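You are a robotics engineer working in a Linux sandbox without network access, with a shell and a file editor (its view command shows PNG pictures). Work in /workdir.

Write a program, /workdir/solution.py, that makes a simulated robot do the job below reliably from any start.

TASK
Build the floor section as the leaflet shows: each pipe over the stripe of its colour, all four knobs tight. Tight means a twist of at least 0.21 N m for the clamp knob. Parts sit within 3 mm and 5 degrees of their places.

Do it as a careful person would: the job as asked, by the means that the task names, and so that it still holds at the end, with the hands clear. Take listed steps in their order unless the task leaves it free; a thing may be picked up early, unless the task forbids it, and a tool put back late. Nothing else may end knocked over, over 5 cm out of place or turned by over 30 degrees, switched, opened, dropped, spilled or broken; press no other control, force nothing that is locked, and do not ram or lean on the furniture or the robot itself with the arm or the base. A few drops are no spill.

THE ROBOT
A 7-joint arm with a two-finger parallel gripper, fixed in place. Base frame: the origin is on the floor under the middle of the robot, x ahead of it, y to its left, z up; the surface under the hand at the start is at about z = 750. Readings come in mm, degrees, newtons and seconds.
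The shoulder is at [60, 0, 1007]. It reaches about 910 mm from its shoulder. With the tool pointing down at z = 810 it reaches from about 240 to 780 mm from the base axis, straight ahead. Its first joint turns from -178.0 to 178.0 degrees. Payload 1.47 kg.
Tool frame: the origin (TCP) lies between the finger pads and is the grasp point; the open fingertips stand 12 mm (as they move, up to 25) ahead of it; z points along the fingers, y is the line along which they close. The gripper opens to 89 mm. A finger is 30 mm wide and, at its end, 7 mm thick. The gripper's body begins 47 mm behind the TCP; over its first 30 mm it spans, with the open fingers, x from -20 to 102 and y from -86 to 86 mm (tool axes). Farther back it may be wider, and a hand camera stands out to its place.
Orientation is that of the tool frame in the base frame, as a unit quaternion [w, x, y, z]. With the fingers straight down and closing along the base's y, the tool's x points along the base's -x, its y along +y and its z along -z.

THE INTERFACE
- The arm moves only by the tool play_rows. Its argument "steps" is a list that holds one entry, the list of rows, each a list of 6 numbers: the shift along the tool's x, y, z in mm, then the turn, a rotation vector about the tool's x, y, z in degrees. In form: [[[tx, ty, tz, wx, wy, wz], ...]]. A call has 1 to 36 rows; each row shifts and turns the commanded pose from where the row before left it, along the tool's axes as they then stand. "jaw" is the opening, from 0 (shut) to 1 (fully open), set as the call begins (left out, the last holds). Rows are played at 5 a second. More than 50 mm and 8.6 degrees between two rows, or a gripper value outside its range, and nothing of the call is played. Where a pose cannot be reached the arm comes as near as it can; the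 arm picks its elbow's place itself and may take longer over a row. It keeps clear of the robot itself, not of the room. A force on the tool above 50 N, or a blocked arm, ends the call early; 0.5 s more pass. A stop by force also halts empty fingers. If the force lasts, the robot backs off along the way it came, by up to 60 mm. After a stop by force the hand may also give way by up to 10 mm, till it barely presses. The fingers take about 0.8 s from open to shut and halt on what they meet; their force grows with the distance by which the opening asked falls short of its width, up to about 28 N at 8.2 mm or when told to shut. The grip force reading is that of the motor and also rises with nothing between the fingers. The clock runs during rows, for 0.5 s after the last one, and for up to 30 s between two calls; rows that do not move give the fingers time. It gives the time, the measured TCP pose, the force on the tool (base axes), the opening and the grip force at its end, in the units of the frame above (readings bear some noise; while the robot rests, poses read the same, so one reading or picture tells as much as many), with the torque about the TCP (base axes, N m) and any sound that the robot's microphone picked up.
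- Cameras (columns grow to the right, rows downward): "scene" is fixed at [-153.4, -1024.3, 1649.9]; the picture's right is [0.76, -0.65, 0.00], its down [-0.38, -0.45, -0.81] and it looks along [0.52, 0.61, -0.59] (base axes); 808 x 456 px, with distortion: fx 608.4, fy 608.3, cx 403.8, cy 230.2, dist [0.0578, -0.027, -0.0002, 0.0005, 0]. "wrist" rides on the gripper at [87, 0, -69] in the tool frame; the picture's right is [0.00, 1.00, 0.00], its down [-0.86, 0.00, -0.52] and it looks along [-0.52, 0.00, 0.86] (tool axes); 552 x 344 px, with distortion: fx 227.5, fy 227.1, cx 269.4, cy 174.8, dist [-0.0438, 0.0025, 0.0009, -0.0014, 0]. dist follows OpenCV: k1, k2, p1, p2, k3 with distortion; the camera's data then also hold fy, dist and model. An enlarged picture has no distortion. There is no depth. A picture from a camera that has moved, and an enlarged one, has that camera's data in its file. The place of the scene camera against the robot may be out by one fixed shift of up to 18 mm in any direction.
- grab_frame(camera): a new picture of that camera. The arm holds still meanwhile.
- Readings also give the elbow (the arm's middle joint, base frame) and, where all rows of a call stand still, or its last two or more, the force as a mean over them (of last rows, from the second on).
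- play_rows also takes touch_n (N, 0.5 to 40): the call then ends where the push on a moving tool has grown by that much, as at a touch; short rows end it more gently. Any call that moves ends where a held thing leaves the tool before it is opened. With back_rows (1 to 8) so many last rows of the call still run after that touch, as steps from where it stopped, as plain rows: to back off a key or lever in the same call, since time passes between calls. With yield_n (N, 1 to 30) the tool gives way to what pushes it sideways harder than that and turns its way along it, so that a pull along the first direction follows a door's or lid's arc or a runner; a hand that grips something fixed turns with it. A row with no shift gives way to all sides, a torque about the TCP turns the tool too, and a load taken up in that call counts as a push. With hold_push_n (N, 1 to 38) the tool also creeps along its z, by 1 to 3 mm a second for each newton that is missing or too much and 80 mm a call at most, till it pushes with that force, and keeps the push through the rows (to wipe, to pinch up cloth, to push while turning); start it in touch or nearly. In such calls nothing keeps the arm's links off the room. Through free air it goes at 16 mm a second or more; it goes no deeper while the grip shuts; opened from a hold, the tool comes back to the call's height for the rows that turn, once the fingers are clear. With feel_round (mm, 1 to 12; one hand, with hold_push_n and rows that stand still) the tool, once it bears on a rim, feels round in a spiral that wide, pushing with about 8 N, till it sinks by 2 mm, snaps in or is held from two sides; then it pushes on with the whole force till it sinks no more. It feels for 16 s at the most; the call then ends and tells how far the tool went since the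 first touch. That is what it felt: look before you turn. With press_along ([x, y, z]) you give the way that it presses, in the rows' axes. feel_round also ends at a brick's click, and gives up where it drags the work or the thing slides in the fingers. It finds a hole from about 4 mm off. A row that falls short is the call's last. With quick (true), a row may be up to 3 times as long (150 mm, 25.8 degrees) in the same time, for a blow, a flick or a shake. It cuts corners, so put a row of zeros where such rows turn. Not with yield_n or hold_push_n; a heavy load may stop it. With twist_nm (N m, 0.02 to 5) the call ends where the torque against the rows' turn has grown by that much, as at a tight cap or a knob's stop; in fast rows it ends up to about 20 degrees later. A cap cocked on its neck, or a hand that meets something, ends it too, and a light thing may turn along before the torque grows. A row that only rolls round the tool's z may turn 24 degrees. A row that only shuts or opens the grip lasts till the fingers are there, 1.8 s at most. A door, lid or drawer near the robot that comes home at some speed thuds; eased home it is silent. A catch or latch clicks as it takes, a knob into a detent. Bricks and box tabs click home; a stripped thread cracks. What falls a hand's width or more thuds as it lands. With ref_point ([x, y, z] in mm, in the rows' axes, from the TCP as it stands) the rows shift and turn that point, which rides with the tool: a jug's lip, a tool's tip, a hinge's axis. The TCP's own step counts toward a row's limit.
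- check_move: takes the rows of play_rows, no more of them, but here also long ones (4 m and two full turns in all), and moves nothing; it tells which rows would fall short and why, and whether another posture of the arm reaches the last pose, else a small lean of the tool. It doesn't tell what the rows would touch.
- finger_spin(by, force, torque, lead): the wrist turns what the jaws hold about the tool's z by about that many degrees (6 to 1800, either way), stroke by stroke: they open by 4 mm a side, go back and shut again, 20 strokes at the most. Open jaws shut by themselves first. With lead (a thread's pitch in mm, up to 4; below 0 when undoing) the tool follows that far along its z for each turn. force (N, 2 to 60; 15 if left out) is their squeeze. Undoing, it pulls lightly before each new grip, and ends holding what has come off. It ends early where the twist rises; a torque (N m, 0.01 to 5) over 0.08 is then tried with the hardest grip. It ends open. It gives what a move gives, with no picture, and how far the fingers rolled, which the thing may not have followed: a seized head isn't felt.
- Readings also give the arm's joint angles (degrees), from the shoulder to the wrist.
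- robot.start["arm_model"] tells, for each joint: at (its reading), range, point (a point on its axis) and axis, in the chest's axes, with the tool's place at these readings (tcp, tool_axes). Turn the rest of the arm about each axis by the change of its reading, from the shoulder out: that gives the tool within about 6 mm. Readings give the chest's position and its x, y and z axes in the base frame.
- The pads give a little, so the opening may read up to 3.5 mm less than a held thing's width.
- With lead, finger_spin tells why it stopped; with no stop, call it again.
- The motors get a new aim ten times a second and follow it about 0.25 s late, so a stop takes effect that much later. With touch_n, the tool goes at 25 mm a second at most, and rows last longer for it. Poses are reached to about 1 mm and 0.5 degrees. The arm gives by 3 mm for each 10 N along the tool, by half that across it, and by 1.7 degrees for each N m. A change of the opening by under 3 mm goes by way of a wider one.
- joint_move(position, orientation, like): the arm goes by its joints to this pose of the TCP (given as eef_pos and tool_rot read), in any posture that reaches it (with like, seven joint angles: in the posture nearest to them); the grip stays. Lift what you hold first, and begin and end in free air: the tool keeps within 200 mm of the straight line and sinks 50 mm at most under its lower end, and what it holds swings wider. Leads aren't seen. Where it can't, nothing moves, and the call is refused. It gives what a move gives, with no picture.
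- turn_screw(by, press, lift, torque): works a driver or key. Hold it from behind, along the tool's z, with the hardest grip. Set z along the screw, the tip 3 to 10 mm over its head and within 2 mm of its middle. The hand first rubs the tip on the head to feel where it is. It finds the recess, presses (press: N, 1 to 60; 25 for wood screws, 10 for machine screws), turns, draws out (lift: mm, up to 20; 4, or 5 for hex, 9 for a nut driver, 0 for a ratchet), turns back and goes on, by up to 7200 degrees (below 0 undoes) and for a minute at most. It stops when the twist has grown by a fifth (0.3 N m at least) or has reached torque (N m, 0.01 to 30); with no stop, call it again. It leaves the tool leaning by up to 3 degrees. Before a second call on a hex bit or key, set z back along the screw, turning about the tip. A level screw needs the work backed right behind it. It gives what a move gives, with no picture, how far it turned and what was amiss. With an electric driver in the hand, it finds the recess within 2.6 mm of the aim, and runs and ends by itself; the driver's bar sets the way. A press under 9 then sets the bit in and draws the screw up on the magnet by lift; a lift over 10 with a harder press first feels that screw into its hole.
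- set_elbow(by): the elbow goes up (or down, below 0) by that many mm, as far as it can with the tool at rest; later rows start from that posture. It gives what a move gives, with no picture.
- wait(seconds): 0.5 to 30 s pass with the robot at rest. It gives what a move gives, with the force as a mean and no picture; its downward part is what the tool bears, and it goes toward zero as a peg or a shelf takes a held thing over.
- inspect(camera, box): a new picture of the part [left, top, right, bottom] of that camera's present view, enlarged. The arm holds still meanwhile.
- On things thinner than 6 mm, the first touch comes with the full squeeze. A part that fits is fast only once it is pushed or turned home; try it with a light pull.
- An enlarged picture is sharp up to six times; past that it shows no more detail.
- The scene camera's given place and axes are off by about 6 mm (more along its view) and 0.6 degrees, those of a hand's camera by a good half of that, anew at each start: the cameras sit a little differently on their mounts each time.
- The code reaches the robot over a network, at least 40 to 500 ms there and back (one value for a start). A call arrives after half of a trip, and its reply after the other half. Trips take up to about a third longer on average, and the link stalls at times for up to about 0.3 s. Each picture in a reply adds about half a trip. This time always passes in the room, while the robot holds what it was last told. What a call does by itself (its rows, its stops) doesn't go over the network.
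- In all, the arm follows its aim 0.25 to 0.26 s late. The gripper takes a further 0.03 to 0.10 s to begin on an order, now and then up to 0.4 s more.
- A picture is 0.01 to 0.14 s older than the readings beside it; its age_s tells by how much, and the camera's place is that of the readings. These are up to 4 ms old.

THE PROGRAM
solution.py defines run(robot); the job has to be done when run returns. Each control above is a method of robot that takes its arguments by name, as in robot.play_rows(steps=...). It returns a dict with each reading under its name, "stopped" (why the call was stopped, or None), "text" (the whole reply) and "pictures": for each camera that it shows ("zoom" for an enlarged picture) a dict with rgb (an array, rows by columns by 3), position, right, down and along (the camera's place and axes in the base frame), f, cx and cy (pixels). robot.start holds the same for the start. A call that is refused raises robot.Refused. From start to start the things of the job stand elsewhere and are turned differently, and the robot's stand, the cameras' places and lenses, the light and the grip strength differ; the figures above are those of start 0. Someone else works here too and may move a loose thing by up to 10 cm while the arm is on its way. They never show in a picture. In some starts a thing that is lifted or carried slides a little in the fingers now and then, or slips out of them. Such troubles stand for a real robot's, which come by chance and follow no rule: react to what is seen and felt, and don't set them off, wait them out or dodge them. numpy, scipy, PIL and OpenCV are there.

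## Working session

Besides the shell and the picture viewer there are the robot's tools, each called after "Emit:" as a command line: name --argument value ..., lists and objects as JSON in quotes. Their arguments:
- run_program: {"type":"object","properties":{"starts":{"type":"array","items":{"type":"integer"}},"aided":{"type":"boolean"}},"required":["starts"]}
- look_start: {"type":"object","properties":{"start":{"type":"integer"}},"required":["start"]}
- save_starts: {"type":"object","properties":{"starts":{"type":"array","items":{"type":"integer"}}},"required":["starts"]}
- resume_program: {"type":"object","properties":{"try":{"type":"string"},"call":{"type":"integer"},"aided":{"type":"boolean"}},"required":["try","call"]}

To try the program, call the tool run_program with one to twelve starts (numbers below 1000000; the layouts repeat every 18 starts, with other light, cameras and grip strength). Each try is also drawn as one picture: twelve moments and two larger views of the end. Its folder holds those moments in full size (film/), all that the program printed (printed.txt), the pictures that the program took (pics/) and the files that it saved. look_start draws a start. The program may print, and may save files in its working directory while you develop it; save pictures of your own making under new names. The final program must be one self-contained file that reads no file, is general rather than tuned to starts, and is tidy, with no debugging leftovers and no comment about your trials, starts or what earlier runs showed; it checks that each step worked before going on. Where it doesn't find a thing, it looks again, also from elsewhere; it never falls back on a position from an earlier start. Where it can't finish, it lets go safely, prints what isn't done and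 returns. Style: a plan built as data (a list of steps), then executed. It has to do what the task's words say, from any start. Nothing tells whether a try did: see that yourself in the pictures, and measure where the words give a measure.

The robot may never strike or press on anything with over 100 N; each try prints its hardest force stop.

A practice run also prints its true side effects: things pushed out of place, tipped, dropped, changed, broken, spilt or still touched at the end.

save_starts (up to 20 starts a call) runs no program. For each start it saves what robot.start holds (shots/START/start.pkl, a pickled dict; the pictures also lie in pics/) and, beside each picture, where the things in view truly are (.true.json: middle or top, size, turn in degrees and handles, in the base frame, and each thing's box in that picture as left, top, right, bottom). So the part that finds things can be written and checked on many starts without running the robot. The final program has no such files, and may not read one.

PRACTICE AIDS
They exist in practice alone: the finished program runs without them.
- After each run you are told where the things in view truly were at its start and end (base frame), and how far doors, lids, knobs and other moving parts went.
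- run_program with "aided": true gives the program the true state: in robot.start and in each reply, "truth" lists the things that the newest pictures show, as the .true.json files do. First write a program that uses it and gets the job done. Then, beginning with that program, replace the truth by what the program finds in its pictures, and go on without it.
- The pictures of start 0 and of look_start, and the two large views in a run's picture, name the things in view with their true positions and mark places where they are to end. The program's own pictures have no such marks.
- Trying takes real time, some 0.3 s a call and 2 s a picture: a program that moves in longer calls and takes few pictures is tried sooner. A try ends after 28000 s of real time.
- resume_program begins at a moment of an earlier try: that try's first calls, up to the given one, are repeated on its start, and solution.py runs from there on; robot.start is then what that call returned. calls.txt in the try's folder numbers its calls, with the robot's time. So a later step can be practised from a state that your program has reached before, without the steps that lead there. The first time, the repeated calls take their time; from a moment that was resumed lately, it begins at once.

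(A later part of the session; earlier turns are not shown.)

Emit:
run_program --starts '[36,37,38,39,41,43,44,46,47,49,51,53]' --aided true

```text
start 36: the program ran to its end; ended at 1793 s after 788 calls; force stops 0; side effects: none; picture: runs/024_start36/film.png
truly, at the start (base frame, mm): floor section base middle [568.0, -47.0, 808.0], turned -85.0 degrees; fluted dowel middle [420.0, 187.0, 770.0], turned 3.0 degrees; fluted dowel middle [442.0, 423.0, 770.0], turned -107.0 degrees; fluted dowel middle [760.0, 332.0, 770.0], turned -59.0 degrees; fluted dowel middle [492.0, 447.0, 770.0], turned 45.0 degrees; fluted dowel middle [474.0, 250.0, 770.0], turned 153.0 degrees; fluted dowel middle [555.0, 413.0, 770.0], turned -50.0 degrees; notched joist middle [542.0, 167.0, 781.0], turned -86.0 degrees; pipe guard middle [486.0, -413.0, 759.0], turned -95.0 degrees; notched joist middle [643.0, 257.0, 781.0], turned 78.0 degrees; pipe guard middle [647.0, -545.0, 759.0], turned 123.0 degrees; notched joist middle [615.0, 341.0, 781.0], turned -92.0 degrees; pipe guard middle [468.0, -507.0, 759.0], turned 6.0 degrees; red pipe middle [350.0, -45.0, 766.0], turned -90.0 degrees; blue pipe middle [396.0, -45.0, 766.0], turned -90.0 degrees; floor batten middle [516.0, -256.0, 759.0], turned -4.0 degrees
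truly, at the end (base frame, mm): floor section base middle [568.0, -47.0, 808.0], turned -85.0 degrees; fluted dowel middle [519.0, -177.0, 778.0], turned 67.0 degrees; fluted dowel middle [639.0, -167.0, 778.0], turned 64.0 degrees; notched joist middle [555.0, 141.0, 769.0], turned -94.0 degrees; pipe guard middle [486.0, -413.0, 759.0], turned -95.0 degrees; notched joist middle [558.0, 77.0, 807.0], turned 95.0 degrees; pipe guard middle [647.0, -545.0, 759.0], turned 123.0 degrees; notched joist middle [568.0, -47.0, 807.0], turned -85.0 degrees; pipe guard middle [468.0, -507.0, 759.0], turned 6.0 degrees; red pipe middle [350.0, -45.0, 766.0], turned -90.0 degrees; blue pipe middle [396.0, -45.0, 766.0], turned -90.0 degrees; floor batten middle [516.0, -256.0, 759.0], turned -4.0 degrees; floor batten middle [519.0, -344.0, 759.0], turned 1.0 degrees; clamp knob middle [420.0, 265.0, 760.0], turned -30.0 degrees; clamp knob middle [311.0, 154.0, 760.0], turned 91.0 degrees; clamp knob middle [597.0, 425.0, 760.0], turned -171.0 degrees
#787 t1761 SKIPPED joist 3
#788 t1793 Not done: fit red pipe 1, fit blue pipe 1, fit guard 1, fit guard 2, fit guard 3, inspect pipes and guards, fit batten 1, fit batten 2, fit knob 1, fit knob 2, fit knob 3, fit knob 4, tighten knob 1, tighten knob 2, tighten knob 3, tighten knob 4, inspect the section
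calls 788 pics 296 clock 1792.8 cpu 504

start 37: the program ran to its end; ended at 2919 s after 1154 calls; force stops 0; side effects: none; picture: runs/024_start37/film.png
truly, at the start (base frame, mm): floor section base middle [499.0, -110.0, 808.0], turned 90.0 degrees; fluted dowel middle [217.0, 127.0, 770.0], turned -100.0 degrees; fluted dowel middle [294.0, 356.0, 770.0], turned -5.0 degrees; fluted dowel middle [376.0, -116.0, 770.0], turned -79.0 degrees; fluted dowel middle [336.0, -18.0, 770.0], turned 15.0 degrees; fluted dowel middle [301.0, 428.0, 770.0], turned -19.0 degrees; fluted dowel middle [229.0, 275.0, 770.0], turned 160.0 degrees; notched joist middle [409.0, 128.0, 781.0], turned -85.0 degrees; pipe guard middle [664.0, -425.0, 759.0], turned -81.0 degrees; notched joist middle [471.0, 223.0, 781.0], turned -89.0 degrees; pipe guard middle [413.0, -502.0, 759.0], turned 62.0 degrees; notched joist middle [539.0, 390.0, 781.0], turned -42.0 degrees; pipe guard middle [279.0, -508.0, 759.0], turned 137.0 degrees; red pipe middle [250.0, -95.0, 766.0], turned -90.0 degrees; blue pipe middle [296.0, -95.0, 766.0], turned -90.0 degrees; floor batten middle [415.0, -303.0, 759.0], turned 0.0 degrees
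truly, at the end (base frame, mm): floor section base middle [499.0, -111.0, 808.0], turned 90.0 degrees; notched joist middle [499.0, -236.0, 807.0], turned -90.0 degrees; pipe guard middle [499.0, 13.0, 832.0], turned -90.0 degrees; notched joist middle [500.0, -111.0, 807.0], turned -90.0 degrees; pipe guard middle [500.0, -236.0, 832.0], turned 90.0 degrees; notched joist middle [500.0, 14.0, 807.0], turned -90.0 degrees; pipe guard middle [498.0, -111.0, 832.0], turned -90.0 degrees; red pipe middle [518.0, -112.0, 830.0], turned -90.0 degrees; blue pipe middle [481.0, -112.0, 830.0], turned -90.0 degrees; floor batten middle [567.0, -111.0, 848.0], turned -90.0 degrees; floor batten middle [432.0, -111.0, 848.0], turned -90.0 degrees; clamp knob middle [431.0, -51.0, 867.0], turned 58.0 degrees; clamp knob middle [567.0, -171.0, 867.0], turned 67.0 degrees; clamp knob middle [567.0, -51.0, 867.0], turned -65.0 degrees; clamp knob middle [431.0, -171.0, 867.0], turned 2.0 degrees; leaflet middle [707.0, -85.0, 883.0], turned -90.0 degrees
calls 1154 pics 350 clock 2918.8 cpu 496

start 38: the program ran to its end; ended at 2923 s after 1016 calls; force stops 0; side effects: none; picture: runs/024_start38/film.png
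truly, at the start (base frame, mm): floor section base middle [444.0, 73.0, 808.0], turned -83.0 degrees; fluted dowel middle [217.0, 221.0, 770.0], turned -33.0 degrees; fluted dowel middle [361.0, 332.0, 770.0], turned -45.0 degrees; fluted dowel middle [342.0, 377.0, 770.0], turned 73.0 degrees; fluted dowel middle [248.0, 247.0, 770.0], turned 27.0 degrees; fluted dowel middle [502.0, 538.0, 770.0], turned -37.0 degrees; fluted dowel middle [348.0, 437.0, 770.0], turned 111.0 degrees; notched joist middle [461.0, 278.0, 781.0], turned -89.0 degrees; pipe guard middle [312.0, -421.0, 759.0], turned 144.0 degrees; notched joist middle [554.0, 348.0, 781.0], turned -90.0 degrees; pipe guard middle [464.0, -402.0, 759.0], turned 13.0 degrees; notched joist middle [480.0, 422.0, 781.0], turned -97.0 degrees; pipe guard middle [733.0, -342.0, 759.0], turned 58.0 degrees; red pipe middle [250.0, 55.0, 766.0], turned -90.0 degrees; blue pipe middle [296.0, 55.0, 766.0], turned -90.0 degrees; floor batten middle [396.0, -149.0, 759.0], turned 0.0 degrees
truly, at the end (base frame, mm): floor section base middle [443.0, 73.0, 808.0], turned -83.0 degrees; notched joist middle [429.0, 197.0, 807.0], turned -83.0 degrees; pipe guard middle [457.0, -52.0, 832.0], turned -83.0 degrees; notched joist middle [443.0, 74.0, 807.0], turned -84.0 degrees; pipe guard middle [428.0, 198.0, 832.0], turned 97.0 degrees; notched joist middle [458.0, -51.0, 807.0], turned -83.0 degrees; pipe guard middle [443.0, 74.0, 832.0], turned 97.0 degrees; red pipe middle [425.0, 71.0, 830.0], turned -83.0 degrees; blue pipe middle [461.0, 76.0, 830.0], turned -83.0 degrees; floor batten middle [376.0, 65.0, 848.0], turned 96.0 degrees; floor batten middle [510.0, 81.0, 848.0], turned 96.0 degrees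; clamp knob middle [297.0, 184.0, 767.0], turned -129.0 degrees; clamp knob middle [504.0, 140.0, 867.0], turned -129.0 degrees; clamp knob middle [558.0, 113.0, 760.0], turned 93.0 degrees; clamp knob middle [517.0, 21.0, 867.0], turned -160.0 degrees; leaflet middle [687.0, 59.0, 883.0], turned -89.0 degrees
#1015 t2904 SKIPPED knob 3
#1016 t2922 Not done: fit knob 4, tighten knob 1, tighten knob 2, tighten knob 3, tighten knob 4, inspect the section
calls 1016 pics 356 clock 2922.3 cpu 681

start 39: the program ran to its end; ended at 1782 s after 987 calls; force stops 0; side effects: none; picture: runs/024_start39/film.png
truly, at the start (base frame, mm): floor section base middle [438.0, 15.0, 808.0], turned -92.0 degrees; fluted dowel middle [330.0, 264.0, 770.0], turned -110.0 degrees; fluted dowel middle [583.0, 216.0, 770.0], turned -6.0 degrees; fluted dowel middle [480.0, 467.0, 770.0], turned -130.0 degrees; fluted dowel middle [327.0, 198.0, 770.0], turned -124.0 degrees; fluted dowel middle [195.0, 81.0, 770.0], turned -130.0 degrees; fluted dowel middle [298.0, 331.0, 770.0], turned -53.0 degrees; notched joist middle [453.0, 229.0, 781.0], turned -82.0 degrees; pipe guard middle [319.0, -440.0, 759.0], turned -104.0 degrees; notched joist middle [610.0, 484.0, 781.0], turned -74.0 degrees; pipe guard middle [438.0, -399.0, 759.0], turned -91.0 degrees; notched joist middle [501.0, 387.0, 781.0], turned -82.0 degrees; pipe guard middle [613.0, -382.0, 759.0], turned 22.0 degrees; red pipe middle [244.0, 9.0, 766.0], turned -94.0 degrees; blue pipe middle [290.0, 6.0, 766.0], turned -94.0 degrees; floor batten middle [370.0, -203.0, 759.0], turned 0.0 degrees
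truly, at the end (base frame, mm): floor section base middle [437.0, 15.0, 808.0], turned -92.0 degrees; fluted dowel middle [371.0, -103.0, 781.0], turned -167.0 degrees; notched joist middle [435.0, -116.0, 813.0], turned 95.0 degrees; pipe guard middle [539.0, -320.0, 759.0], turned -120.0 degrees; notched joist middle [437.0, 16.0, 807.0], turned 88.0 degrees; pipe guard middle [430.0, 146.0, 848.0], turned -83.0 degrees; notched joist middle [441.0, 140.0, 807.0], turned -92.0 degrees; pipe guard middle [433.0, 12.0, 848.0], turned 66.0 degrees; red pipe middle [442.0, -460.0, 758.0], turned 135.0 degrees; blue pipe middle [402.0, 28.0, 850.0], turned 109.0 degrees; floor batten middle [370.0, -203.0, 759.0], turned 0.0 degrees; floor batten middle [505.0, 13.0, 850.0], turned 88.0 degrees; clamp knob middle [618.0, 320.0, 760.0], turned 106.0 degrees; clamp knob middle [203.0, 232.0, 760.0], turned 45.0 degrees; clamp knob middle [410.0, 325.0, 760.0], turned 108.0 degrees; clamp knob middle [340.0, 421.0, 760.0], turned -130.0 degrees
#986 t1780 SKIPPED red pipe 1
#987 t1782 Not done: fit blue pipe 1, fit guard 3, fit batten 2, fit knob 1, fit knob 2, fit knob 3, fit knob 4, tighten knob 1, tighten knob 2, tighten knob 3, tighten knob 4, inspect the section
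calls 987 pics 253 clock 1781.9 cpu 315

start 41: the program ran to its end; ended at 1906 s after 729 calls; force stops 0; side effects: none; picture: runs/024_start41/film.png
truly, at the start (base frame, mm): floor section base middle [547.0, 16.0, 808.0], turned 84.0 degrees; fluted dowel middle [441.0, 403.0, 770.0], turned 50.0 degrees; fluted dowel middle [360.0, 467.0, 770.0], turned 119.0 degrees; fluted dowel middle [399.0, 448.0, 770.0], turned -105.0 degrees; fluted dowel middle [437.0, 375.0, 770.0], turned -16.0 degrees; fluted dowel middle [421.0, 341.0, 770.0], turned -25.0 degrees; fluted dowel middle [371.0, 545.0, 770.0], turned 75.0 degrees; notched joist middle [577.0, 221.0, 781.0], turned -92.0 degrees; pipe guard middle [656.0, -397.0, 759.0], turned -63.0 degrees; notched joist middle [619.0, 311.0, 781.0], turned 97.0 degrees; pipe guard middle [519.0, -360.0, 759.0], turned -30.0 degrees; notched joist middle [565.0, 393.0, 781.0], turned -90.0 degrees; pipe guard middle [731.0, -266.0, 759.0], turned -35.0 degrees; red pipe middle [341.0, 8.0, 766.0], turned -85.0 degrees; blue pipe middle [387.0, 12.0, 766.0], turned -85.0 degrees; floor batten middle [487.0, -233.0, 759.0], turned 5.0 degrees
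truly, at the end (base frame, mm): floor section base middle [547.0, 16.0, 808.0], turned 83.0 degrees; notched joist middle [532.0, -107.0, 807.0], turned -97.0 degrees; pipe guard middle [548.0, 16.0, 832.0], turned -96.0 degrees; notched joist middle [547.0, 16.0, 807.0], turned 84.0 degrees; pipe guard middle [533.0, -107.0, 832.0], turned 84.0 degrees; notched joist middle [561.0, 140.0, 807.0], turned -97.0 degrees; pipe guard middle [563.0, 140.0, 832.0], turned 83.0 degrees; red pipe middle [564.0, 15.0, 830.0], turned 83.0 degrees; blue pipe middle [530.0, 18.0, 830.0], turned -97.0 degrees; floor batten middle [480.0, 25.0, 848.0], turned 83.0 degrees; floor batten middle [615.0, 9.0, 848.0], turned -97.0 degrees; clamp knob middle [622.0, 68.0, 867.0], turned 82.0 degrees; clamp knob middle [473.0, -35.0, 867.0], turned -169.0 degrees; clamp knob middle [608.0, -51.0, 867.0], turned -21.0 degrees; clamp knob middle [487.0, 84.0, 867.0], turned 112.0 degrees; leaflet middle [800.0, 39.0, 883.0], turned -88.0 degrees
calls 729 pics 176 clock 1906.2 cpu 134

start 43: the program ran to its end; ended at 2192 s after 751 calls; force stops 0; side effects: none; picture: runs/024_start43/film.png
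truly, at the start (base frame, mm): floor section base middle [434.0, -11.0, 808.0], turned -91.0 degrees; fluted dowel middle [363.0, 165.0, 770.0], turned 68.0 degrees; fluted dowel middle [336.0, 378.0, 770.0], turned -79.0 degrees; fluted dowel middle [318.0, 265.0, 770.0], turned -16.0 degrees; fluted dowel middle [464.0, 364.0, 770.0], turned 15.0 degrees; fluted dowel middle [365.0, 372.0, 770.0], turned 137.0 degrees; fluted dowel middle [301.0, 194.0, 770.0], turned -23.0 degrees; notched joist middle [498.0, 251.0, 781.0], turned -88.0 degrees; pipe guard middle [723.0, -272.0, 759.0], turned 64.0 degrees; notched joist middle [465.0, 315.0, 781.0], turned -91.0 degrees; pipe guard middle [323.0, -475.0, 759.0], turned -28.0 degrees; notched joist middle [616.0, 458.0, 781.0], turned 54.0 degrees; pipe guard middle [547.0, -378.0, 759.0], turned -139.0 degrees; red pipe middle [252.0, 4.0, 766.0], turned -92.0 degrees; blue pipe middle [298.0, 2.0, 766.0], turned -92.0 degrees; floor batten middle [415.0, -203.0, 759.0], turned 0.0 degrees
truly, at the end (base frame, mm): floor section base middle [434.0, -11.0, 808.0], turned -91.0 degrees; notched joist middle [436.0, 114.0, 807.0], turned -91.0 degrees; pipe guard middle [432.0, -136.0, 832.0], turned 89.0 degrees; notched joist middle [434.0, -11.0, 807.0], turned -91.0 degrees; pipe guard middle [434.0, -11.0, 832.0], turned 89.0 degrees; notched joist middle [432.0, -136.0, 807.0], turned 89.0 degrees; pipe guard middle [436.0, 113.0, 832.0], turned -91.0 degrees; red pipe middle [417.0, -11.0, 830.0], turned 89.0 degrees; blue pipe middle [452.0, -11.0, 830.0], turned 89.0 degrees; floor batten middle [365.0, -10.0, 848.0], turned -91.0 degrees; floor batten middle [502.0, -12.0, 848.0], turned -91.0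 degrees; clamp knob middle [367.0, 50.0, 867.0], turned -169.0 degrees; clamp knob middle [502.0, 48.0, 867.0], turned 118.0 degrees; clamp knob middle [501.0, -72.0, 867.0], turned 19.0 degrees; clamp knob middle [365.0, -70.0, 867.0], turned 157.0 degrees; pipe rest middle [275.0, 3.0, 757.0], turned -92.0 degrees
calls 751 pics 195 clock 2192.0 cpu 188

start 44: the program ran to its end; ended at 1274 s after 618 calls; force stops 0; side effects: none; picture: runs/024_start44/film.png
truly, at the start (base frame, mm): floor section base middle [531.0, -93.0, 808.0], turned -85.0 degrees; fluted dowel middle [274.0, 279.0, 770.0], turned -121.0 degrees; fluted dowel middle [307.0, 107.0, 770.0], turned -11.0 degrees; fluted dowel middle [602.0, 147.0, 770.0], turned 17.0 degrees; fluted dowel middle [426.0, 292.0, 770.0], turned -66.0 degrees; fluted dowel middle [438.0, 428.0, 770.0], turned -160.0 degrees; fluted dowel middle [559.0, 413.0, 770.0], turned 151.0 degrees; notched joist middle [461.0, 132.0, 781.0], turned -95.0 degrees; pipe guard middle [424.0, -608.0, 759.0], turned 41.0 degrees; notched joist middle [548.0, 205.0, 781.0], turned -97.0 degrees; pipe guard middle [537.0, -530.0, 759.0], turned -161.0 degrees; notched joist middle [651.0, 338.0, 781.0], turned 77.0 degrees; pipe guard middle [685.0, -395.0, 759.0], turned 60.0 degrees; red pipe middle [296.0, -78.0, 766.0], turned -99.0 degrees; blue pipe middle [342.0, -85.0, 766.0], turned -99.0 degrees; floor batten middle [439.0, -314.0, 759.0], turned -1.0 degrees
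truly, at the end (base frame, mm): floor section base middle [531.0, -93.0, 808.0], turned -85.0 degrees; fluted dowel middle [482.0, -222.0, 778.0], turned 157.0 degrees; fluted dowel middle [601.0, -213.0, 778.0], turned 22.0 degrees; notched joist middle [522.0, 32.0, 807.0], turned -86.0 degrees; notched joist middle [531.0, -93.0, 807.0], turned -85.0 degrees; notched joist middle [666.0, 261.0, 843.0], turned -90.0 degrees; pipe guard middle [685.0, -395.0, 759.0], turned 60.0 degrees; red pipe middle [296.0, -78.0, 766.0], turned -99.0 degrees; blue pipe middle [342.0, -85.0, 766.0], turned -99.0 degrees; floor batten middle [439.0, -314.0, 759.0], turned -1.0 degrees; floor batten middle [410.0, -420.0, 759.0], turned 2.0 degrees; clamp knob middle [369.0, 420.0, 760.0], turned 162.0 degrees; clamp knob middle [475.0, 294.0, 764.0], turned -171.0 degrees; clamp knob middle [371.0, 231.0, 760.0], turned -173.0 degrees; clamp knob middle [378.0, 322.0, 760.0], turned 19.0 degrees; leaflet middle [757.0, -90.0, 883.0], turned -91.0 degrees
#617 t1266 SKIPPED joist 3
#618 t1274 Not done: fit red pipe 1, fit blue pipe 1, fit guard 1, fit guard 2, fit guard 3, inspect pipes and guards, fit batten 1, fit batten 2, fit knob 1, fit knob 2, fit knob 3, fit knob 4, tighten knob 1, tighten knob 2, tighten knob 3, tighten knob 4, inspect the section
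calls 618 pics 181 clock 1274.1 cpu 223

start 46: the program ran to its end; ended at 2997 s after 1274 calls; force stops 0; side effects: none; picture: runs/024_start46/film.png
truly, at the start (base frame, mm): floor section base middle [556.0, 131.0, 808.0], turned -90.0 degrees; fluted dowel middle [380.0, 585.0, 770.0], turned 49.0 degrees; fluted dowel middle [307.0, 350.0, 770.0], turned -115.0 degrees; fluted dowel middle [320.0, 386.0, 770.0], turned -16.0 degrees; fluted dowel middle [433.0, 616.0, 770.0], turned 174.0 degrees; fluted dowel middle [460.0, 391.0, 770.0], turned -25.0 degrees; fluted dowel middle [362.0, 305.0, 770.0], turned 147.0 degrees; notched joist middle [571.0, 333.0, 781.0], turned -99.0 degrees; pipe guard middle [420.0, -329.0, 759.0], turned -75.0 degrees; notched joist middle [666.0, 431.0, 781.0], turned 90.0 degrees; pipe guard middle [521.0, -342.0, 759.0], turned -157.0 degrees; notched joist middle [656.0, 514.0, 781.0], turned -79.0 degrees; pipe guard middle [747.0, -265.0, 759.0], turned -111.0 degrees; red pipe middle [334.0, 123.0, 766.0], turned -95.0 degrees; blue pipe middle [380.0, 119.0, 766.0], turned -95.0 degrees; floor batten middle [499.0, -104.0, 759.0], turned -1.0 degrees
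truly, at the end (base frame, mm): floor section base middle [555.0, 131.0, 808.0], turned -91.0 degrees; notched joist middle [556.0, 132.0, 807.0], turned -91.0 degrees; pipe guard middle [556.0, 132.0, 832.0], turned -90.0 degrees; notched joist middle [556.0, 257.0, 807.0], turned 89.0 degrees; pipe guard middle [553.0, 7.0, 832.0], turned -90.0 degrees; notched joist middle [554.0, 7.0, 807.0], turned -90.0 degrees; pipe guard middle [556.0, 257.0, 832.0], turned -91.0 degrees; red pipe middle [537.0, 133.0, 830.0], turned -90.0 degrees; blue pipe middle [573.0, 133.0, 830.0], turned -91.0 degrees; floor batten middle [623.0, 131.0, 848.0], turned 89.0 degrees; floor batten middle [487.0, 133.0, 848.0], turned 89.0 degrees; clamp knob middle [624.0, 191.0, 867.0], turned 159.0 degrees; clamp knob middle [623.0, 71.0, 867.0], turned -168.0 degrees; clamp knob middle [488.0, 192.0, 867.0], turned -133.0 degrees; clamp knob middle [487.0, 72.0, 867.0], turned -92.0 degrees; leaflet middle [797.0, 101.0, 883.0], turned -86.0 degrees
calls 1274 pics 300 clock 2996.8 cpu 256

start 47: the program ran to its end; ended at 2606 s after 1266 calls; force stops 0; side effects: none; picture: runs/024_start47/film.png
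truly, at the start (base frame, mm): floor section base middle [503.0, 107.0, 808.0], turned -93.0 degrees; fluted dowel middle [407.0, 590.0, 770.0], turned 3.0 degrees; fluted dowel middle [404.0, 558.0, 770.0], turned -5.0 degrees; fluted dowel middle [359.0, 318.0, 770.0], turned -81.0 degrees; fluted dowel middle [441.0, 294.0, 770.0], turned -2.0 degrees; fluted dowel middle [656.0, 583.0, 770.0], turned 5.0 degrees; fluted dowel middle [268.0, 250.0, 770.0], turned -150.0 degrees; notched joist middle [504.0, 348.0, 781.0], turned -94.0 degrees; pipe guard middle [402.0, -269.0, 759.0], turned 95.0 degrees; notched joist middle [484.0, 421.0, 781.0], turned -86.0 degrees; pipe guard middle [464.0, -385.0, 759.0], turned -25.0 degrees; notched joist middle [492.0, 504.0, 781.0], turned -91.0 degrees; pipe guard middle [782.0, -163.0, 759.0], turned 168.0 degrees; red pipe middle [300.0, 105.0, 766.0], turned -90.0 degrees; blue pipe middle [346.0, 105.0, 766.0], turned -90.0 degrees; floor batten middle [449.0, -105.0, 759.0], turned -3.0 degrees
truly, at the end (base frame, mm): floor section base middle [503.0, 107.0, 808.0], turned -93.0 degrees; notched joist middle [508.0, 232.0, 807.0], turned -93.0 degrees; pipe guard middle [509.0, 233.0, 832.0], turned 87.0 degrees; notched joist middle [503.0, 107.0, 807.0], turned -93.0 degrees; pipe guard middle [501.0, 107.0, 832.0], turned 87.0 degrees; notched joist middle [497.0, -18.0, 807.0], turned -93.0 degrees; pipe guard middle [494.0, -18.0, 832.0], turned -93.0 degrees; red pipe middle [484.0, 109.0, 830.0], turned -93.0 degrees; blue pipe middle [520.0, 108.0, 830.0], turned -93.0 degrees; floor batten middle [447.0, -153.0, 759.0], turned -2.0 degrees; floor batten middle [534.0, 77.0, 850.0], turned 85.0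 degrees; clamp knob middle [661.0, -160.0, 760.0], turned 0.0 degrees; clamp knob middle [341.0, 625.0, 760.0], turned 95.0 degrees; clamp knob middle [305.0, 562.0, 760.0], turned 64.0 degrees; clamp knob middle [479.0, 592.0, 760.0], turned -101.0 degrees; pipe rest middle [323.0, 105.0, 757.0], turned -90.0 degrees
#1265 t2605 SKIPPED batten 1
#1266 t2606 Not done: fit batten 2, fit knob 1, fit knob 2, fit knob 3, fit knob 4, tighten knob 1, tighten knob 2, tighten knob 3, tighten knob 4, inspect the section
calls 1266 pics 246 clock 2606.2 cpu 353

start 49: the program ran to its end; ended at 2033 s after 1100 calls; force stops 0; side effects: none; picture: runs/024_start49/film.png
truly, at the start (base frame, mm): floor section base middle [517.0, 32.0, 808.0], turned -87.0 degrees; fluted dowel middle [256.0, 426.0, 770.0], turned 38.0 degrees; fluted dowel middle [391.0, 203.0, 770.0], turned 96.0 degrees; fluted dowel middle [428.0, 507.0, 770.0], turned 120.0 degrees; fluted dowel middle [684.0, 273.0, 770.0], turned 36.0 degrees; fluted dowel middle [470.0, 375.0, 770.0], turned -16.0 degrees; fluted dowel middle [277.0, 372.0, 770.0], turned 78.0 degrees; notched joist middle [515.0, 237.0, 781.0], turned -89.0 degrees; pipe guard middle [656.0, -468.0, 759.0], turned 91.0 degrees; notched joist middle [515.0, 315.0, 781.0], turned -91.0 degrees; pipe guard middle [391.0, -384.0, 759.0], turned -89.0 degrees; notched joist middle [686.0, 433.0, 781.0], turned -24.0 degrees; pipe guard middle [577.0, -393.0, 759.0], turned 100.0 degrees; red pipe middle [290.0, 31.0, 766.0], turned -91.0 degrees; blue pipe middle [336.0, 30.0, 766.0], turned -91.0 degrees; floor batten middle [466.0, -213.0, 759.0], turned -2.0 degrees
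truly, at the end (base frame, mm): floor section base middle [517.0, 32.0, 808.0], turned -87.0 degrees; notched joist middle [511.0, 157.0, 807.0], turned -88.0 degrees; pipe guard middle [518.0, 32.0, 832.0], turned 93.0 degrees; notched joist middle [517.0, 32.0, 807.0], turned -87.0 degrees; notched joist middle [522.0, -94.0, 807.0], turned -87.0 degrees; pipe guard middle [511.0, 157.0, 832.0], turned 93.0 degrees; red pipe middle [499.0, 31.0, 830.0], turned -87.0 degrees; blue pipe middle [534.0, 32.0, 830.0], turned -88.0 degrees; floor batten middle [466.0, -216.0, 759.0], turned -2.0 degrees; floor batten middle [465.0, -287.0, 759.0], turned 1.0 degrees; clamp knob middle [384.0, 477.0, 760.0], turned -13.0 degrees; clamp knob middle [554.0, 387.0, 760.0], turned 31.0 degrees; clamp knob middle [371.0, 251.0, 760.0], turned -71.0 degrees; clamp knob middle [456.0, 444.0, 760.0], turned 88.0 degrees; dowel stand middle [315.0, 320.0, 760.0], turned -90.0 degrees; pipe rest middle [313.0, 30.0, 757.0], turned -91.0 degrees
#1099 t2006 SKIPPED guard 3
#1100 t2033 Not done: inspect pipes and guards, fit batten 1, fit batten 2, fit knob 1, fit knob 2, fit knob 3, fit knob 4, tighten knob 1, tighten knob 2, tighten knob 3, tighten knob 4, inspect the section
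calls 1100 pics 427 clock 2032.9 cpu 586

start 51: the program ran to its end; ended at 1995 s after 788 calls; force stops 0; side effects: none; picture: runs/024_start51/film.png
truly, at the start (base frame, mm): floor section base middle [445.0, 57.0, 808.0], turned -87.0 degrees; fluted dowel middle [637.0, 434.0, 770.0], turned -23.0 degrees; fluted dowel middle [381.0, 243.0, 770.0], turned 139.0 degrees; fluted dowel middle [256.0, 490.0, 770.0], turned 101.0 degrees; fluted dowel middle [218.0, 291.0, 770.0], turned -33.0 degrees; fluted dowel middle [382.0, 518.0, 770.0], turned -162.0 degrees; fluted dowel middle [300.0, 547.0, 770.0], turned -87.0 degrees; notched joist middle [458.0, 296.0, 781.0], turned -87.0 degrees; pipe guard middle [242.0, -290.0, 759.0], turned 8.0 degrees; notched joist middle [531.0, 379.0, 781.0], turned -86.0 degrees; pipe guard middle [309.0, -411.0, 759.0], turned -45.0 degrees; notched joist middle [465.0, 443.0, 781.0], turned -89.0 degrees; pipe guard middle [596.0, -341.0, 759.0], turned -168.0 degrees; red pipe middle [246.0, 78.0, 766.0], turned -85.0 degrees; blue pipe middle [292.0, 82.0, 766.0], turned -85.0 degrees; floor batten middle [370.0, -152.0, 759.0], turned -1.0 degrees
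truly, at the end (base frame, mm): floor section base middle [445.0, 57.0, 808.0], turned -87.0 degrees; notched joist middle [439.0, 182.0, 807.0], turned -87.0 degrees; pipe guard middle [440.0, 182.0, 832.0], turned 93.0 degrees; notched joist middle [445.0, 57.0, 807.0], turned -87.0 degrees; pipe guard middle [451.0, -67.0, 832.0], turned 92.0 degrees; notched joist middle [451.0, -68.0, 807.0], turned -88.0 degrees; pipe guard middle [445.0, 57.0, 832.0], turned -87.0 degrees; red pipe middle [427.0, 57.0, 830.0], turned -87.0 degrees; blue pipe middle [463.0, 60.0, 830.0], turned -87.0 degrees; floor batten middle [376.0, 54.0, 848.0], turned 93.0 degrees; floor batten middle [512.0, 60.0, 848.0], turned -88.0 degrees; clamp knob middle [510.0, 120.0, 867.0], turned 147.0 degrees; clamp knob middle [516.0, 0.0, 867.0], turned 115.0 degrees; clamp knob middle [374.0, 114.0, 867.0], turned -156.0 degrees; clamp knob middle [380.0, -6.0, 867.0], turned -155.0 degrees; leaflet middle [680.0, 82.0, 883.0], turned -90.0 degrees
calls 788 pics 194 clock 1994.8 cpu 120

start 53: the program ran to its end; ended at 2244 s after 1146 calls; force stops 0; side effects: none; picture: runs/024_start53/film.png
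truly, at the start (base frame, mm): floor section base middle [537.0, 47.0, 808.0], turned -93.0 degrees; fluted dowel middle [269.0, 279.0, 770.0], turned -70.0 degrees; fluted dowel middle [390.0, 514.0, 770.0], turned 83.0 degrees; fluted dowel middle [304.0, 238.0, 770.0], turned -89.0 degrees; fluted dowel middle [474.0, 410.0, 770.0], turned -121.0 degrees; fluted dowel middle [444.0, 502.0, 770.0], turned -155.0 degrees; fluted dowel middle [349.0, 504.0, 770.0], turned -49.0 degrees; notched joist middle [514.0, 258.0, 781.0], turned -87.0 degrees; pipe guard middle [327.0, -281.0, 759.0], turned 16.0 degrees; notched joist middle [546.0, 353.0, 781.0], turned -93.0 degrees; pipe guard middle [507.0, -428.0, 759.0], turned 88.0 degrees; notched joist middle [561.0, 503.0, 781.0], turned -16.0 degrees; pipe guard middle [562.0, -359.0, 759.0], turned -89.0 degrees; red pipe middle [337.0, 46.0, 766.0], turned -82.0 degrees; blue pipe middle [383.0, 52.0, 766.0], turned -82.0 degrees; floor batten middle [434.0, -171.0, 759.0], turned 0.0 degrees
truly, at the end (base frame, mm): floor section base middle [537.0, 47.0, 808.0], turned -93.0 degrees; notched joist middle [543.0, 172.0, 807.0], turned -93.0 degrees; pipe guard middle [538.0, 47.0, 832.0], turned 87.0 degrees; notched joist middle [537.0, 47.0, 807.0], turned -93.0 degrees; notched joist middle [532.0, -77.0, 807.0], turned 88.0 degrees; pipe guard middle [543.0, 172.0, 832.0], turned -93.0 degrees; red pipe middle [520.0, 50.0, 830.0], turned -93.0 degrees; blue pipe middle [556.0, 45.0, 830.0], turned -93.0 degrees; floor batten middle [434.0, -172.0, 759.0], turned 0.0 degrees; floor batten middle [530.0, -254.0, 759.0], turned -1.0 degrees; clamp knob middle [375.0, 274.0, 760.0], turned -57.0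 degrees; clamp knob middle [401.0, 359.0, 760.0], turned 103.0 degrees; clamp knob middle [439.0, 580.0, 760.0], turned 98.0 degrees; clamp knob middle [408.0, 430.0, 760.0], turned 91.0 degrees; dowel stand middle [315.0, 370.0, 760.0], turned -90.0 degrees; pipe rest middle [359.0, 49.0, 757.0], turned -82.0 degrees
#1145 t2221 SKIPPED guard 3
#1146 t2244 Not done: inspect pipes and guards, fit batten 1, fit batten 2, fit knob 1, fit knob 2, fit knob 3, fit knob 4, tighten knob 1, tighten knob 2, tighten knob 3, tighten knob 4, inspect the section
calls 1146 pics 429 clock 2244.4 cpu 591
```

```bash
cd /workdir && ls && ls runs | tail -20 && cat exp/keep.sh && wc -l src/*.py && cat exp/e3.out | tail -30
```

```text
__pycache__
data
exp
pics
runs
shots
solution.py
src
src_v017
src_v019
src_v021
src_v021b
src_v023
start0
023_start24
023_start26
023_start27
023_start28
023_start30
023_start32
023_start34
023_start35
024_start36
024_start37
024_start38
024_start39
024_start41
024_start43
024_start44
024_start46
024_start47
024_start49
024_start51
024_start53
# keeps the pictures of a run where a restart does not remove them
cd /workdir; for d in runs/$1_*; do mkdir -p data/$(basename $d); cp -l $d/pics/*zoom* data/$(basename $d)/ 2>/dev/null || cp $d/pics/*zoom* data/$(basename $d)/; done
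   167 src/00_head.py
   175 src/10_arm.py
   278 src/20_vision.py
   215 src/30_parts.py
   129 src/33_colour.py
   343 src/35_find.py
   442 src/40_scene.py
   285 src/50_rig.py
   407 src/60_build.py
  2441 total
blu 023_19:971 t180 +0.67/0.20! nothing
blu 023_19:981 t180 +0.82/0.22! GOT 0.81/0.32 [480. -74. 830.] t0 d36
blu 023_19:1123 t180 +- nothing
blu 023_20:780 t15 +0.96/0.11! nothing
blu 023_20:790 t15 +0.92/0.12! GOT 0.87/0.27 [467.  17. 831.] t0 d66
dow 021_32:237 t0 +- nothing
dow 021_32:462 t90 +- GOT 0.65/0.30 [462. 186. 830.] t3 d23
dow 021_32:671 t90 +0.52/0.94! nothing
dow 021_32:754 t90 +- nothing
dow 021_33:102 t90 +- nothing
dow 023_26:421 none +- GOT 0.62/0.32 [559.  47. 783.] t54 d-1
gua 021_22:642 none +- GOT 0.75/0.01 [439. 109. 793.] t89 d-1
gua 021_24:984 t0 +- GOT 0.80/0.05 [ 437. -268.  768.] t154 d189
gua 021_27:469 t90 +- nothing
gua 023_19:971 t0 +0.75/0.88! GOT 0.57/0.82 [ 498. -109.  848.] t176 d16
gua 023_35:414 t90 +- nothing
joi 021_31:783 t90 +- nothing
red 021_35:463 t15 +0.89/0.30 GOT 0.96/0.37 [518.  12. 831.] t0 d40
red 023_19:902 t15 +0.95/0.07! nothing
red 023_19:912 t15 +0.81/0.24! GOT 0.92/0.33 [517. -91. 829.] t0 d18
red 023_19:971 t15 +0.94/0.09! nothing
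red 023_19:1123 t15 +0.90/-0.01! nothing
red 023_22:859 t15 +0.86/0.38 GOT 0.87/0.43 [410.   8. 830.] t0 d57
red 023_24:892 t45 +0.82/0.18! nothing
red 023_24:903 t45 +0.85/0.23! GOT 0.89/0.33 [453. -11. 830.] t0 d55
221 196 17.322786544782545

real	32m39.325s
user	17m4.862s
sys	0m9.391s
```

```bash
cd /workdir && sh exp/keep.sh 024; cp -r src src_v024; cat src/00_head.py src/10_arm.py
```

```text
"""Builds the floor section: dowels, joists, pipes, guards, battens and clamp knobs.

The hand camera is calibrated on the stripes of the base, the table is surveyed, and a plan
(a list of steps, one for each part) is built and carried out. Lengths are mm, angles degrees.
"""
import collections
import copy
import functools
import itertools
import math
from dataclasses import dataclass, field

import cv2
import numpy as np
from scipy.ndimage import gaussian_filter
from scipy.optimize import least_squares
from scipy.spatial import ConvexHull
from scipy.spatial.transform import Rotation

UP = np.array([0.0, 0.0, 1.0])


class Trouble(Exception):
    """An attempt went wrong; the message says what was seen or felt."""


# ----------------------------------------------------------------------------- geometry

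def frame(position=(0, 0, 0), rotation=np.eye(3)):
    result = np.eye(4)
    result[:3, :3], result[:3, 3] = rotation, position
    return result


def turn(vector):
    """The rotation matrix of a rotation vector in degrees."""
    return cv2.Rodrigues(np.radians(np.asarray(vector, float)))[0]


def turns(vectors):
    """The same for an array of vectors."""
    return Rotation.from_rotvec(vectors.reshape(-1, 3), degrees=True).as_matrix().reshape(vectors.shape + (3,))


def turn_of(rotation):
    return Rotation.from_matrix(rotation).as_rotvec(degrees=True)


def level(position, yaw=0.0):
    return frame(position, turn([0, 0, yaw]))


def pointing(heading, tilt=0.0):
    """Tool axes: fingers down, camera toward `heading`, leaning by `tilt` toward the camera."""
    return turn([0, 0, heading]) @ np.diag([1.0, -1.0, -1.0]) @ turn([0, tilt, 0])


def shifted(pose, vector):
    return frame(pose[:3, 3] + vector, pose[:3, :3])


def apply(pose, points):
    return np.asarray(points, float) @ pose[:3, :3].T + pose[:3, 3]


def inverse(pose):
    return frame(-pose[:3, 3] @ pose[:3, :3], pose[:3, :3].T)


def yaw_of(pose):
    return math.degrees(math.atan2(pose[1, 0], pose[0, 0]))


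def wrap(angle, period=360.0):
    return (angle + period / 2) % period - period / 2


def length(vector):
    return float(np.linalg.norm(vector))


def unit(vectors):
    return vectors / np.maximum(np.linalg.norm(vectors, axis=-1, keepdims=True), 1e-9)


def apart(a, b):
    """The horizontal distance between two poses."""
    return length(a[:2, 3] - b[:2, 3])


def corners(low, high):
    return np.array(list(itertools.product(*zip(low, high))), float)


def ring(radius, z, middle=(0, 0), count=24):
    """A closed anticlockwise circle."""
    angle = np.linspace(0, 2 * math.pi, count + 1)
    return np.c_[middle[0] + radius * np.cos(angle), middle[1] + radius * np.sin(angle), 0 * angle + z]


def rectangle(x0, x1, y0, y1, z):
    """A closed anticlockwise rectangle."""
    return np.array([[x0, y0, z], [x1, y0, z], [x1, y1, z], [x0, y1, z], [x0, y0, z]], float)


def shell(low, high, spacing):
    """Points all over the faces of a block."""
    lines = [np.linspace(a, b, math.ceil((b - a) / spacing) + 1) for a, b in zip(low, high)]
    grid = np.stack(np.meshgrid(*lines), axis=-1).reshape(-1, 3)
    return grid[((grid == low) | (grid == high)).any(axis=1)]


class Box:
    """A solid block, from `low` to `high` in the axes of `pose`."""

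    def __init__(self, pose, low, high):
        self.pose = pose @ frame(np.add(low, high) / 2)
        self.half = np.subtract(high, low) / 2
        self.corners = apply(pose, corners(low, high))
        self.low, self.high = self.bounds = np.array([self.corners.min(axis=0), self.corners.max(axis=0)])
        self.back = inverse(self.pose)

    def distance(self, points):
        """Signed distances of points from the surface."""
        out = np.abs(apply(self.back, points)) - self.half
        return np.linalg.norm(np.maximum(out, 0), axis=-1) + np.minimum(out.max(axis=-1), 0)

    def entry(self, eye, rays, margin=0.0):
        """After how many of its lengths each ray from the eye enters the box; infinite where it misses."""
        start, half = apply(self.back, eye), np.maximum(self.half + margin, 0)
        one, two = ((side * half - start) / (rays @ self.pose[:3, :3] + 1e-9) for side in (-1, 1))
        enter, leave = np.minimum(one, two).max(axis=-1), np.maximum(one, two).min(axis=-1)
        return np.where((enter < leave) & (leave > 0), enter, np.inf)


class Rod(Box):
    """The same, rounded about its x."""

    def distance(self, points):
        local = apply(self.back, points)
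        return np.maximum(np.abs(local[..., 0]) - self.half[0], np.linalg.norm(local[..., 1:], axis=-1) - self.half[1])


def among(boxes, points, margin=0.0):
    """The boxes that reach into the space round the points."""
    if not len(boxes) or not len(points):
        return []
    bounds = np.array([box.bounds for box in boxes])
    near = (bounds[:, 0] < points.max(axis=0) + margin) & (bounds[:, 1] > points.min(axis=0) - margin)
    return list(itertools.compress(boxes, near.all(axis=1)))


def hidden(eye, points, boxes):
    """Which of the points the boxes hide from the eye."""
    result, short = np.zeros(len(points), bool), 1 - 1.5 / np.linalg.norm(points - eye, axis=-1)
    for box in among(boxes, np.vstack([points, eye])):
        result |= box.entry(eye, points - eye) < short
    return result


def clearance(points, boxes, most=25.0):
    """How far each point is from the nearest of the boxes, up to `most`."""
    least = np.full(len(points), float(most))
    for box in among(boxes, points, most):
        near = ((points > box.low - most) & (points < box.high + most)).all(axis=1)
        least[near] = np.minimum(least[near], box.distance(points[near]))
    return least

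# ----------------------------------------------------------------------------- the arm

FULL_OPENING = 89.0
CAMERA = np.array([87.0, 0.0, -69.0])  # its nominal place in the tool's axes


def tip_length(opening):
    """How far the fingertips stand ahead of the TCP; the fingers swing on 55 mm links."""
    sine = 0.645 - (FULL_OPENING - opening) / 110
    return 12 + 55 * (math.sqrt(1 - sine * sine) - 0.764)


def finger_blocks(opening):
    """The fingers and their links as blocks (low corner, high corner) in tool axes, the tips first."""
    gap, tip = opening / 2, tip_length(opening)
    finger = [(10, 7, 4, 0), (15, 7, 42, 3.5), (10, 13.5, 42, 12), (17, 19, 75, 39), (8, 33, 62, 48), (8, 42, 100, 60)]
    return [((-x, min(s * gap, s * (gap + y)), tip - top), (x, max(s * gap, s * (gap + y)), tip - foot))
            for x, y, top, foot in finger for s in (-1, 1)]


BODY_BLOCKS = [((-21, -51, -80), (21, 51, -47)), ((-38, -51, -150), (38, 51, -77)), ((-57, -19, -120), (-30, 19, -77)),
               ((72, -19, -105), (108, 19, -58)), ((30, -9, -140), (80, 9, -85)), ((-46, -46, -300), (46, 46, -150))]
HAND_CORNERS = np.vstack([corners(*block) for block in finger_blocks(40)[:4] + BODY_BLOCKS])


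@functools.cache
def hand_points(opening):
    """Points on the fingertips, and points on the rest of the hand."""
    fingers = finger_blocks(opening)
    return (np.vstack([shell(*block, 4) for block in fingers[:6]]),
            np.vstack([shell(*block, 10) for block in fingers[6:] + BODY_BLOCKS[:-1]] + [shell(*BODY_BLOCKS[-1], 20)]))


class Chain:
    """The kinematics of the arm, with the elbow kept up."""

    def __init__(self, start):
        model = start["arm_model"]
        chest = frame(start["chest position"], np.transpose(start["chest axes"]))
        self.zero, self.limits = np.array(model["at"]), np.array(model["range"]) + [3, -3]
        self.points = apply(chest, model["point"])
        self.axes = unit(np.array(model["axis"]) @ chest[:3, :3].T)
        self.tool = chest @ frame(model["tcp"], Rotation.from_matrix(np.transpose(model["tool_axes"])).as_matrix())
        self.shoulder = self.points[0]

    def forward(self, joints):
        """The tool's pose, and a point and the axis of each joint."""
        moved, points, axes = np.eye(4), np.zeros((7, 3)), np.zeros((7, 3))
        for i in range(7):
            points[i], axes[i] = apply(moved, self.points[i]), moved[:3, :3] @ self.axes[i]
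            rotation = turn(axes[i] * (joints[i] - self.zero[i]))
            moved = frame(points[i] - rotation @ points[i], rotation) @ moved
        return moved @ self.tool, points, axes

    def bearing(self, point):
        return math.degrees(math.atan2(point[1] - self.shoulder[1], point[0] - self.shoulder[0]))

    def radius(self, point):
        return length(point[:2] - self.shoulder[:2])

    def polar(self, pose):
        """Radius, bearing, height, heading against the bearing, and the two angles of lean."""
        bearing = self.bearing(pose[:3, 3])
        local = turn([0, 0, -bearing]) @ pose[:3, :3]
        lean = unit(np.cross(local[:, 2], UP)) * math.degrees(math.acos(min(1, -local[2, 2])))
        return np.r_[self.radius(pose[:3, 3]), bearing, pose[2, 3], yaw_of(turn(-lean) @ local), lean[:2]]

    def from_polar(self, polar):
        radius, bearing, z, heading, *lean = polar
        return level([*self.shoulder[:2], z], bearing) @ frame([radius, 0, 0], turn([*lean, 0]) @ pointing(heading))

    def solve(self, pose, seed=None):
        """Joint angles that reach the pose with some room to spare, or None."""
        wrist = apply(pose, [0, 0, -247])
        if length(wrist - self.shoulder) > 730:
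            return None
        if seed is None:
            bearing = self.bearing(wrist)
            seed = [bearing, 5, 0, 100, 0, 70, -self.polar(pose)[3]]
        joints = np.array(seed, float)
        for _ in range(30):
            now, points, axes = self.forward(joints)
            error = np.r_[(pose[:3, 3] - now[:3, 3]) / 5, turn_of(pose[:3, :3] @ now[:3, :3].T), -0.05 * joints[2]]
            if np.abs(error[:6]).max() < 0.1:
                return joints if length(points[4] - self.shoulder) < 642 and joints[5] > 12 else None
            slope = np.vstack([np.radians(np.cross(axes, now[:3, 3] - points).T) / 5, axes.T, 0.05 * np.eye(7)[2]])
            step = np.linalg.solve(slope.T @ slope + 1e-3 * np.eye(7), slope.T @ error)
            joints = np.clip(joints + step * min(1, 25 / np.abs(step).max()), *self.limits.T)
        return None


def between(start, goal, stride, swing=8.0):
    """Poses on the straight way to the goal, at most `stride` mm and `swing` degrees apart."""
    shift, rotation = goal[:3, 3] - start[:3, 3], turn_of(goal[:3, :3] @ start[:3, :3].T)
    count = max(1, math.ceil(length(shift) / stride), math.ceil(length(rotation) / swing))
    return [frame(start[:3, 3] + shift * i / count, turn(rotation * i / count) @ start[:3, :3])
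            for i in range(1, count + 1)]


def nearest_on(path, pose):
    """The pose on a path of rows that lies nearest to the given one."""
    poses = [point for a, b in zip(path, path[1:]) for point in [a, *between(a, b, 0.1)]]
    return min(poses, key=lambda point: length(point[:3, 3] - pose[:3, 3]))


class Arm:
    """Plays rows between absolute poses, and keeps the latest readings."""

    def __init__(self, robot):
        self.robot, self.chain = robot, Chain(robot.start)
        self.read(robot.start)
        self.aim = self.pose  # the commanded pose, from which rows count
        self.aim_known = True
        self.lately = self.pose  # where the tool was a moment before its last move ended

    def read(self, reply):
        w, x, y, z = reply["tool_rot"]
        self.pose = frame(reply["eef_pos"], Rotation.from_quat([x, y, z, w]).as_matrix())
        self.joints, self.opening = np.array(reply["joint angles"]), reply["opening"]
        self.force = np.array(reply.get("mean force", reply["force"]))
        self.stopped, self.text = reply["stopped"], reply["text"]

    @staticmethod
    def rows(path):
        steps = [inverse(a) @ b for a, b in zip(path, path[1:])]
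        return [[round(float(value), 4) for value in np.r_[step[:3, 3], turn_of(step[:3, :3])]] for step in steps]

    def play(self, poses, opening=None, **options):
        """Plays the poses as rows. True if nothing stopped them."""
        if opening is not None:
            options["jaw"] = opening / FULL_OPENING
        for first in range(0, len(poses), 36):
            path = [self.aim, *poses[first:first + 36]]
            self.read(self.robot.play_rows(steps=[self.rows(path)], **options))
            self.lately = path[max(0, int(np.argmin([apart(pose, self.pose) for pose in path])) - 2)]
            if "row's line" in self.text:
                self.aim = nearest_on(path, self.pose)
            elif self.stopped or "hold_push_n" in options:
                self.aim, self.aim_known = self.pose, False
            else:
                self.aim = path[-1]
            if self.stopped:
                return False
        return True

    def move(self, goal, stride=45.0, **options):
        return self.play(between(self.aim, goal, stride), **options)

    def home_in(self, goal):
        """Nudges the aim till the tool is where it should be, to a few tenths of a mm."""
        for _ in range(3):
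            miss = inverse(self.pose) @ goal
            if length((goal - self.pose)[:2, 3]) < 0.4 and length(turn_of(miss[:3, :3])) < 0.3:
                return
            self.move(self.aim @ miss, 4)

    def grip(self, opening):
        self.play([self.aim], opening)

    def spin(self, **options):
        self.read(self.robot.finger_spin(**options))
        self.aim, self.aim_known = self.pose, False

    def jump(self, goal):
        """Goes by the joints, into the posture with the elbow up; the aim is then known again."""
        joints = self.chain.solve(goal)
        if joints is None:
            return
        x, y, z, w = Rotation.from_matrix(goal[:3, :3]).as_quat()
        try:
            self.read(self.robot.joint_move(position=goal[:3, 3].tolist(), orientation=[w, x, y, z], like=joints.tolist()))
        except self.robot.Refused:
            return
        self.aim, self.aim_known = (self.pose, False) if self.stopped else (goal, True)
```

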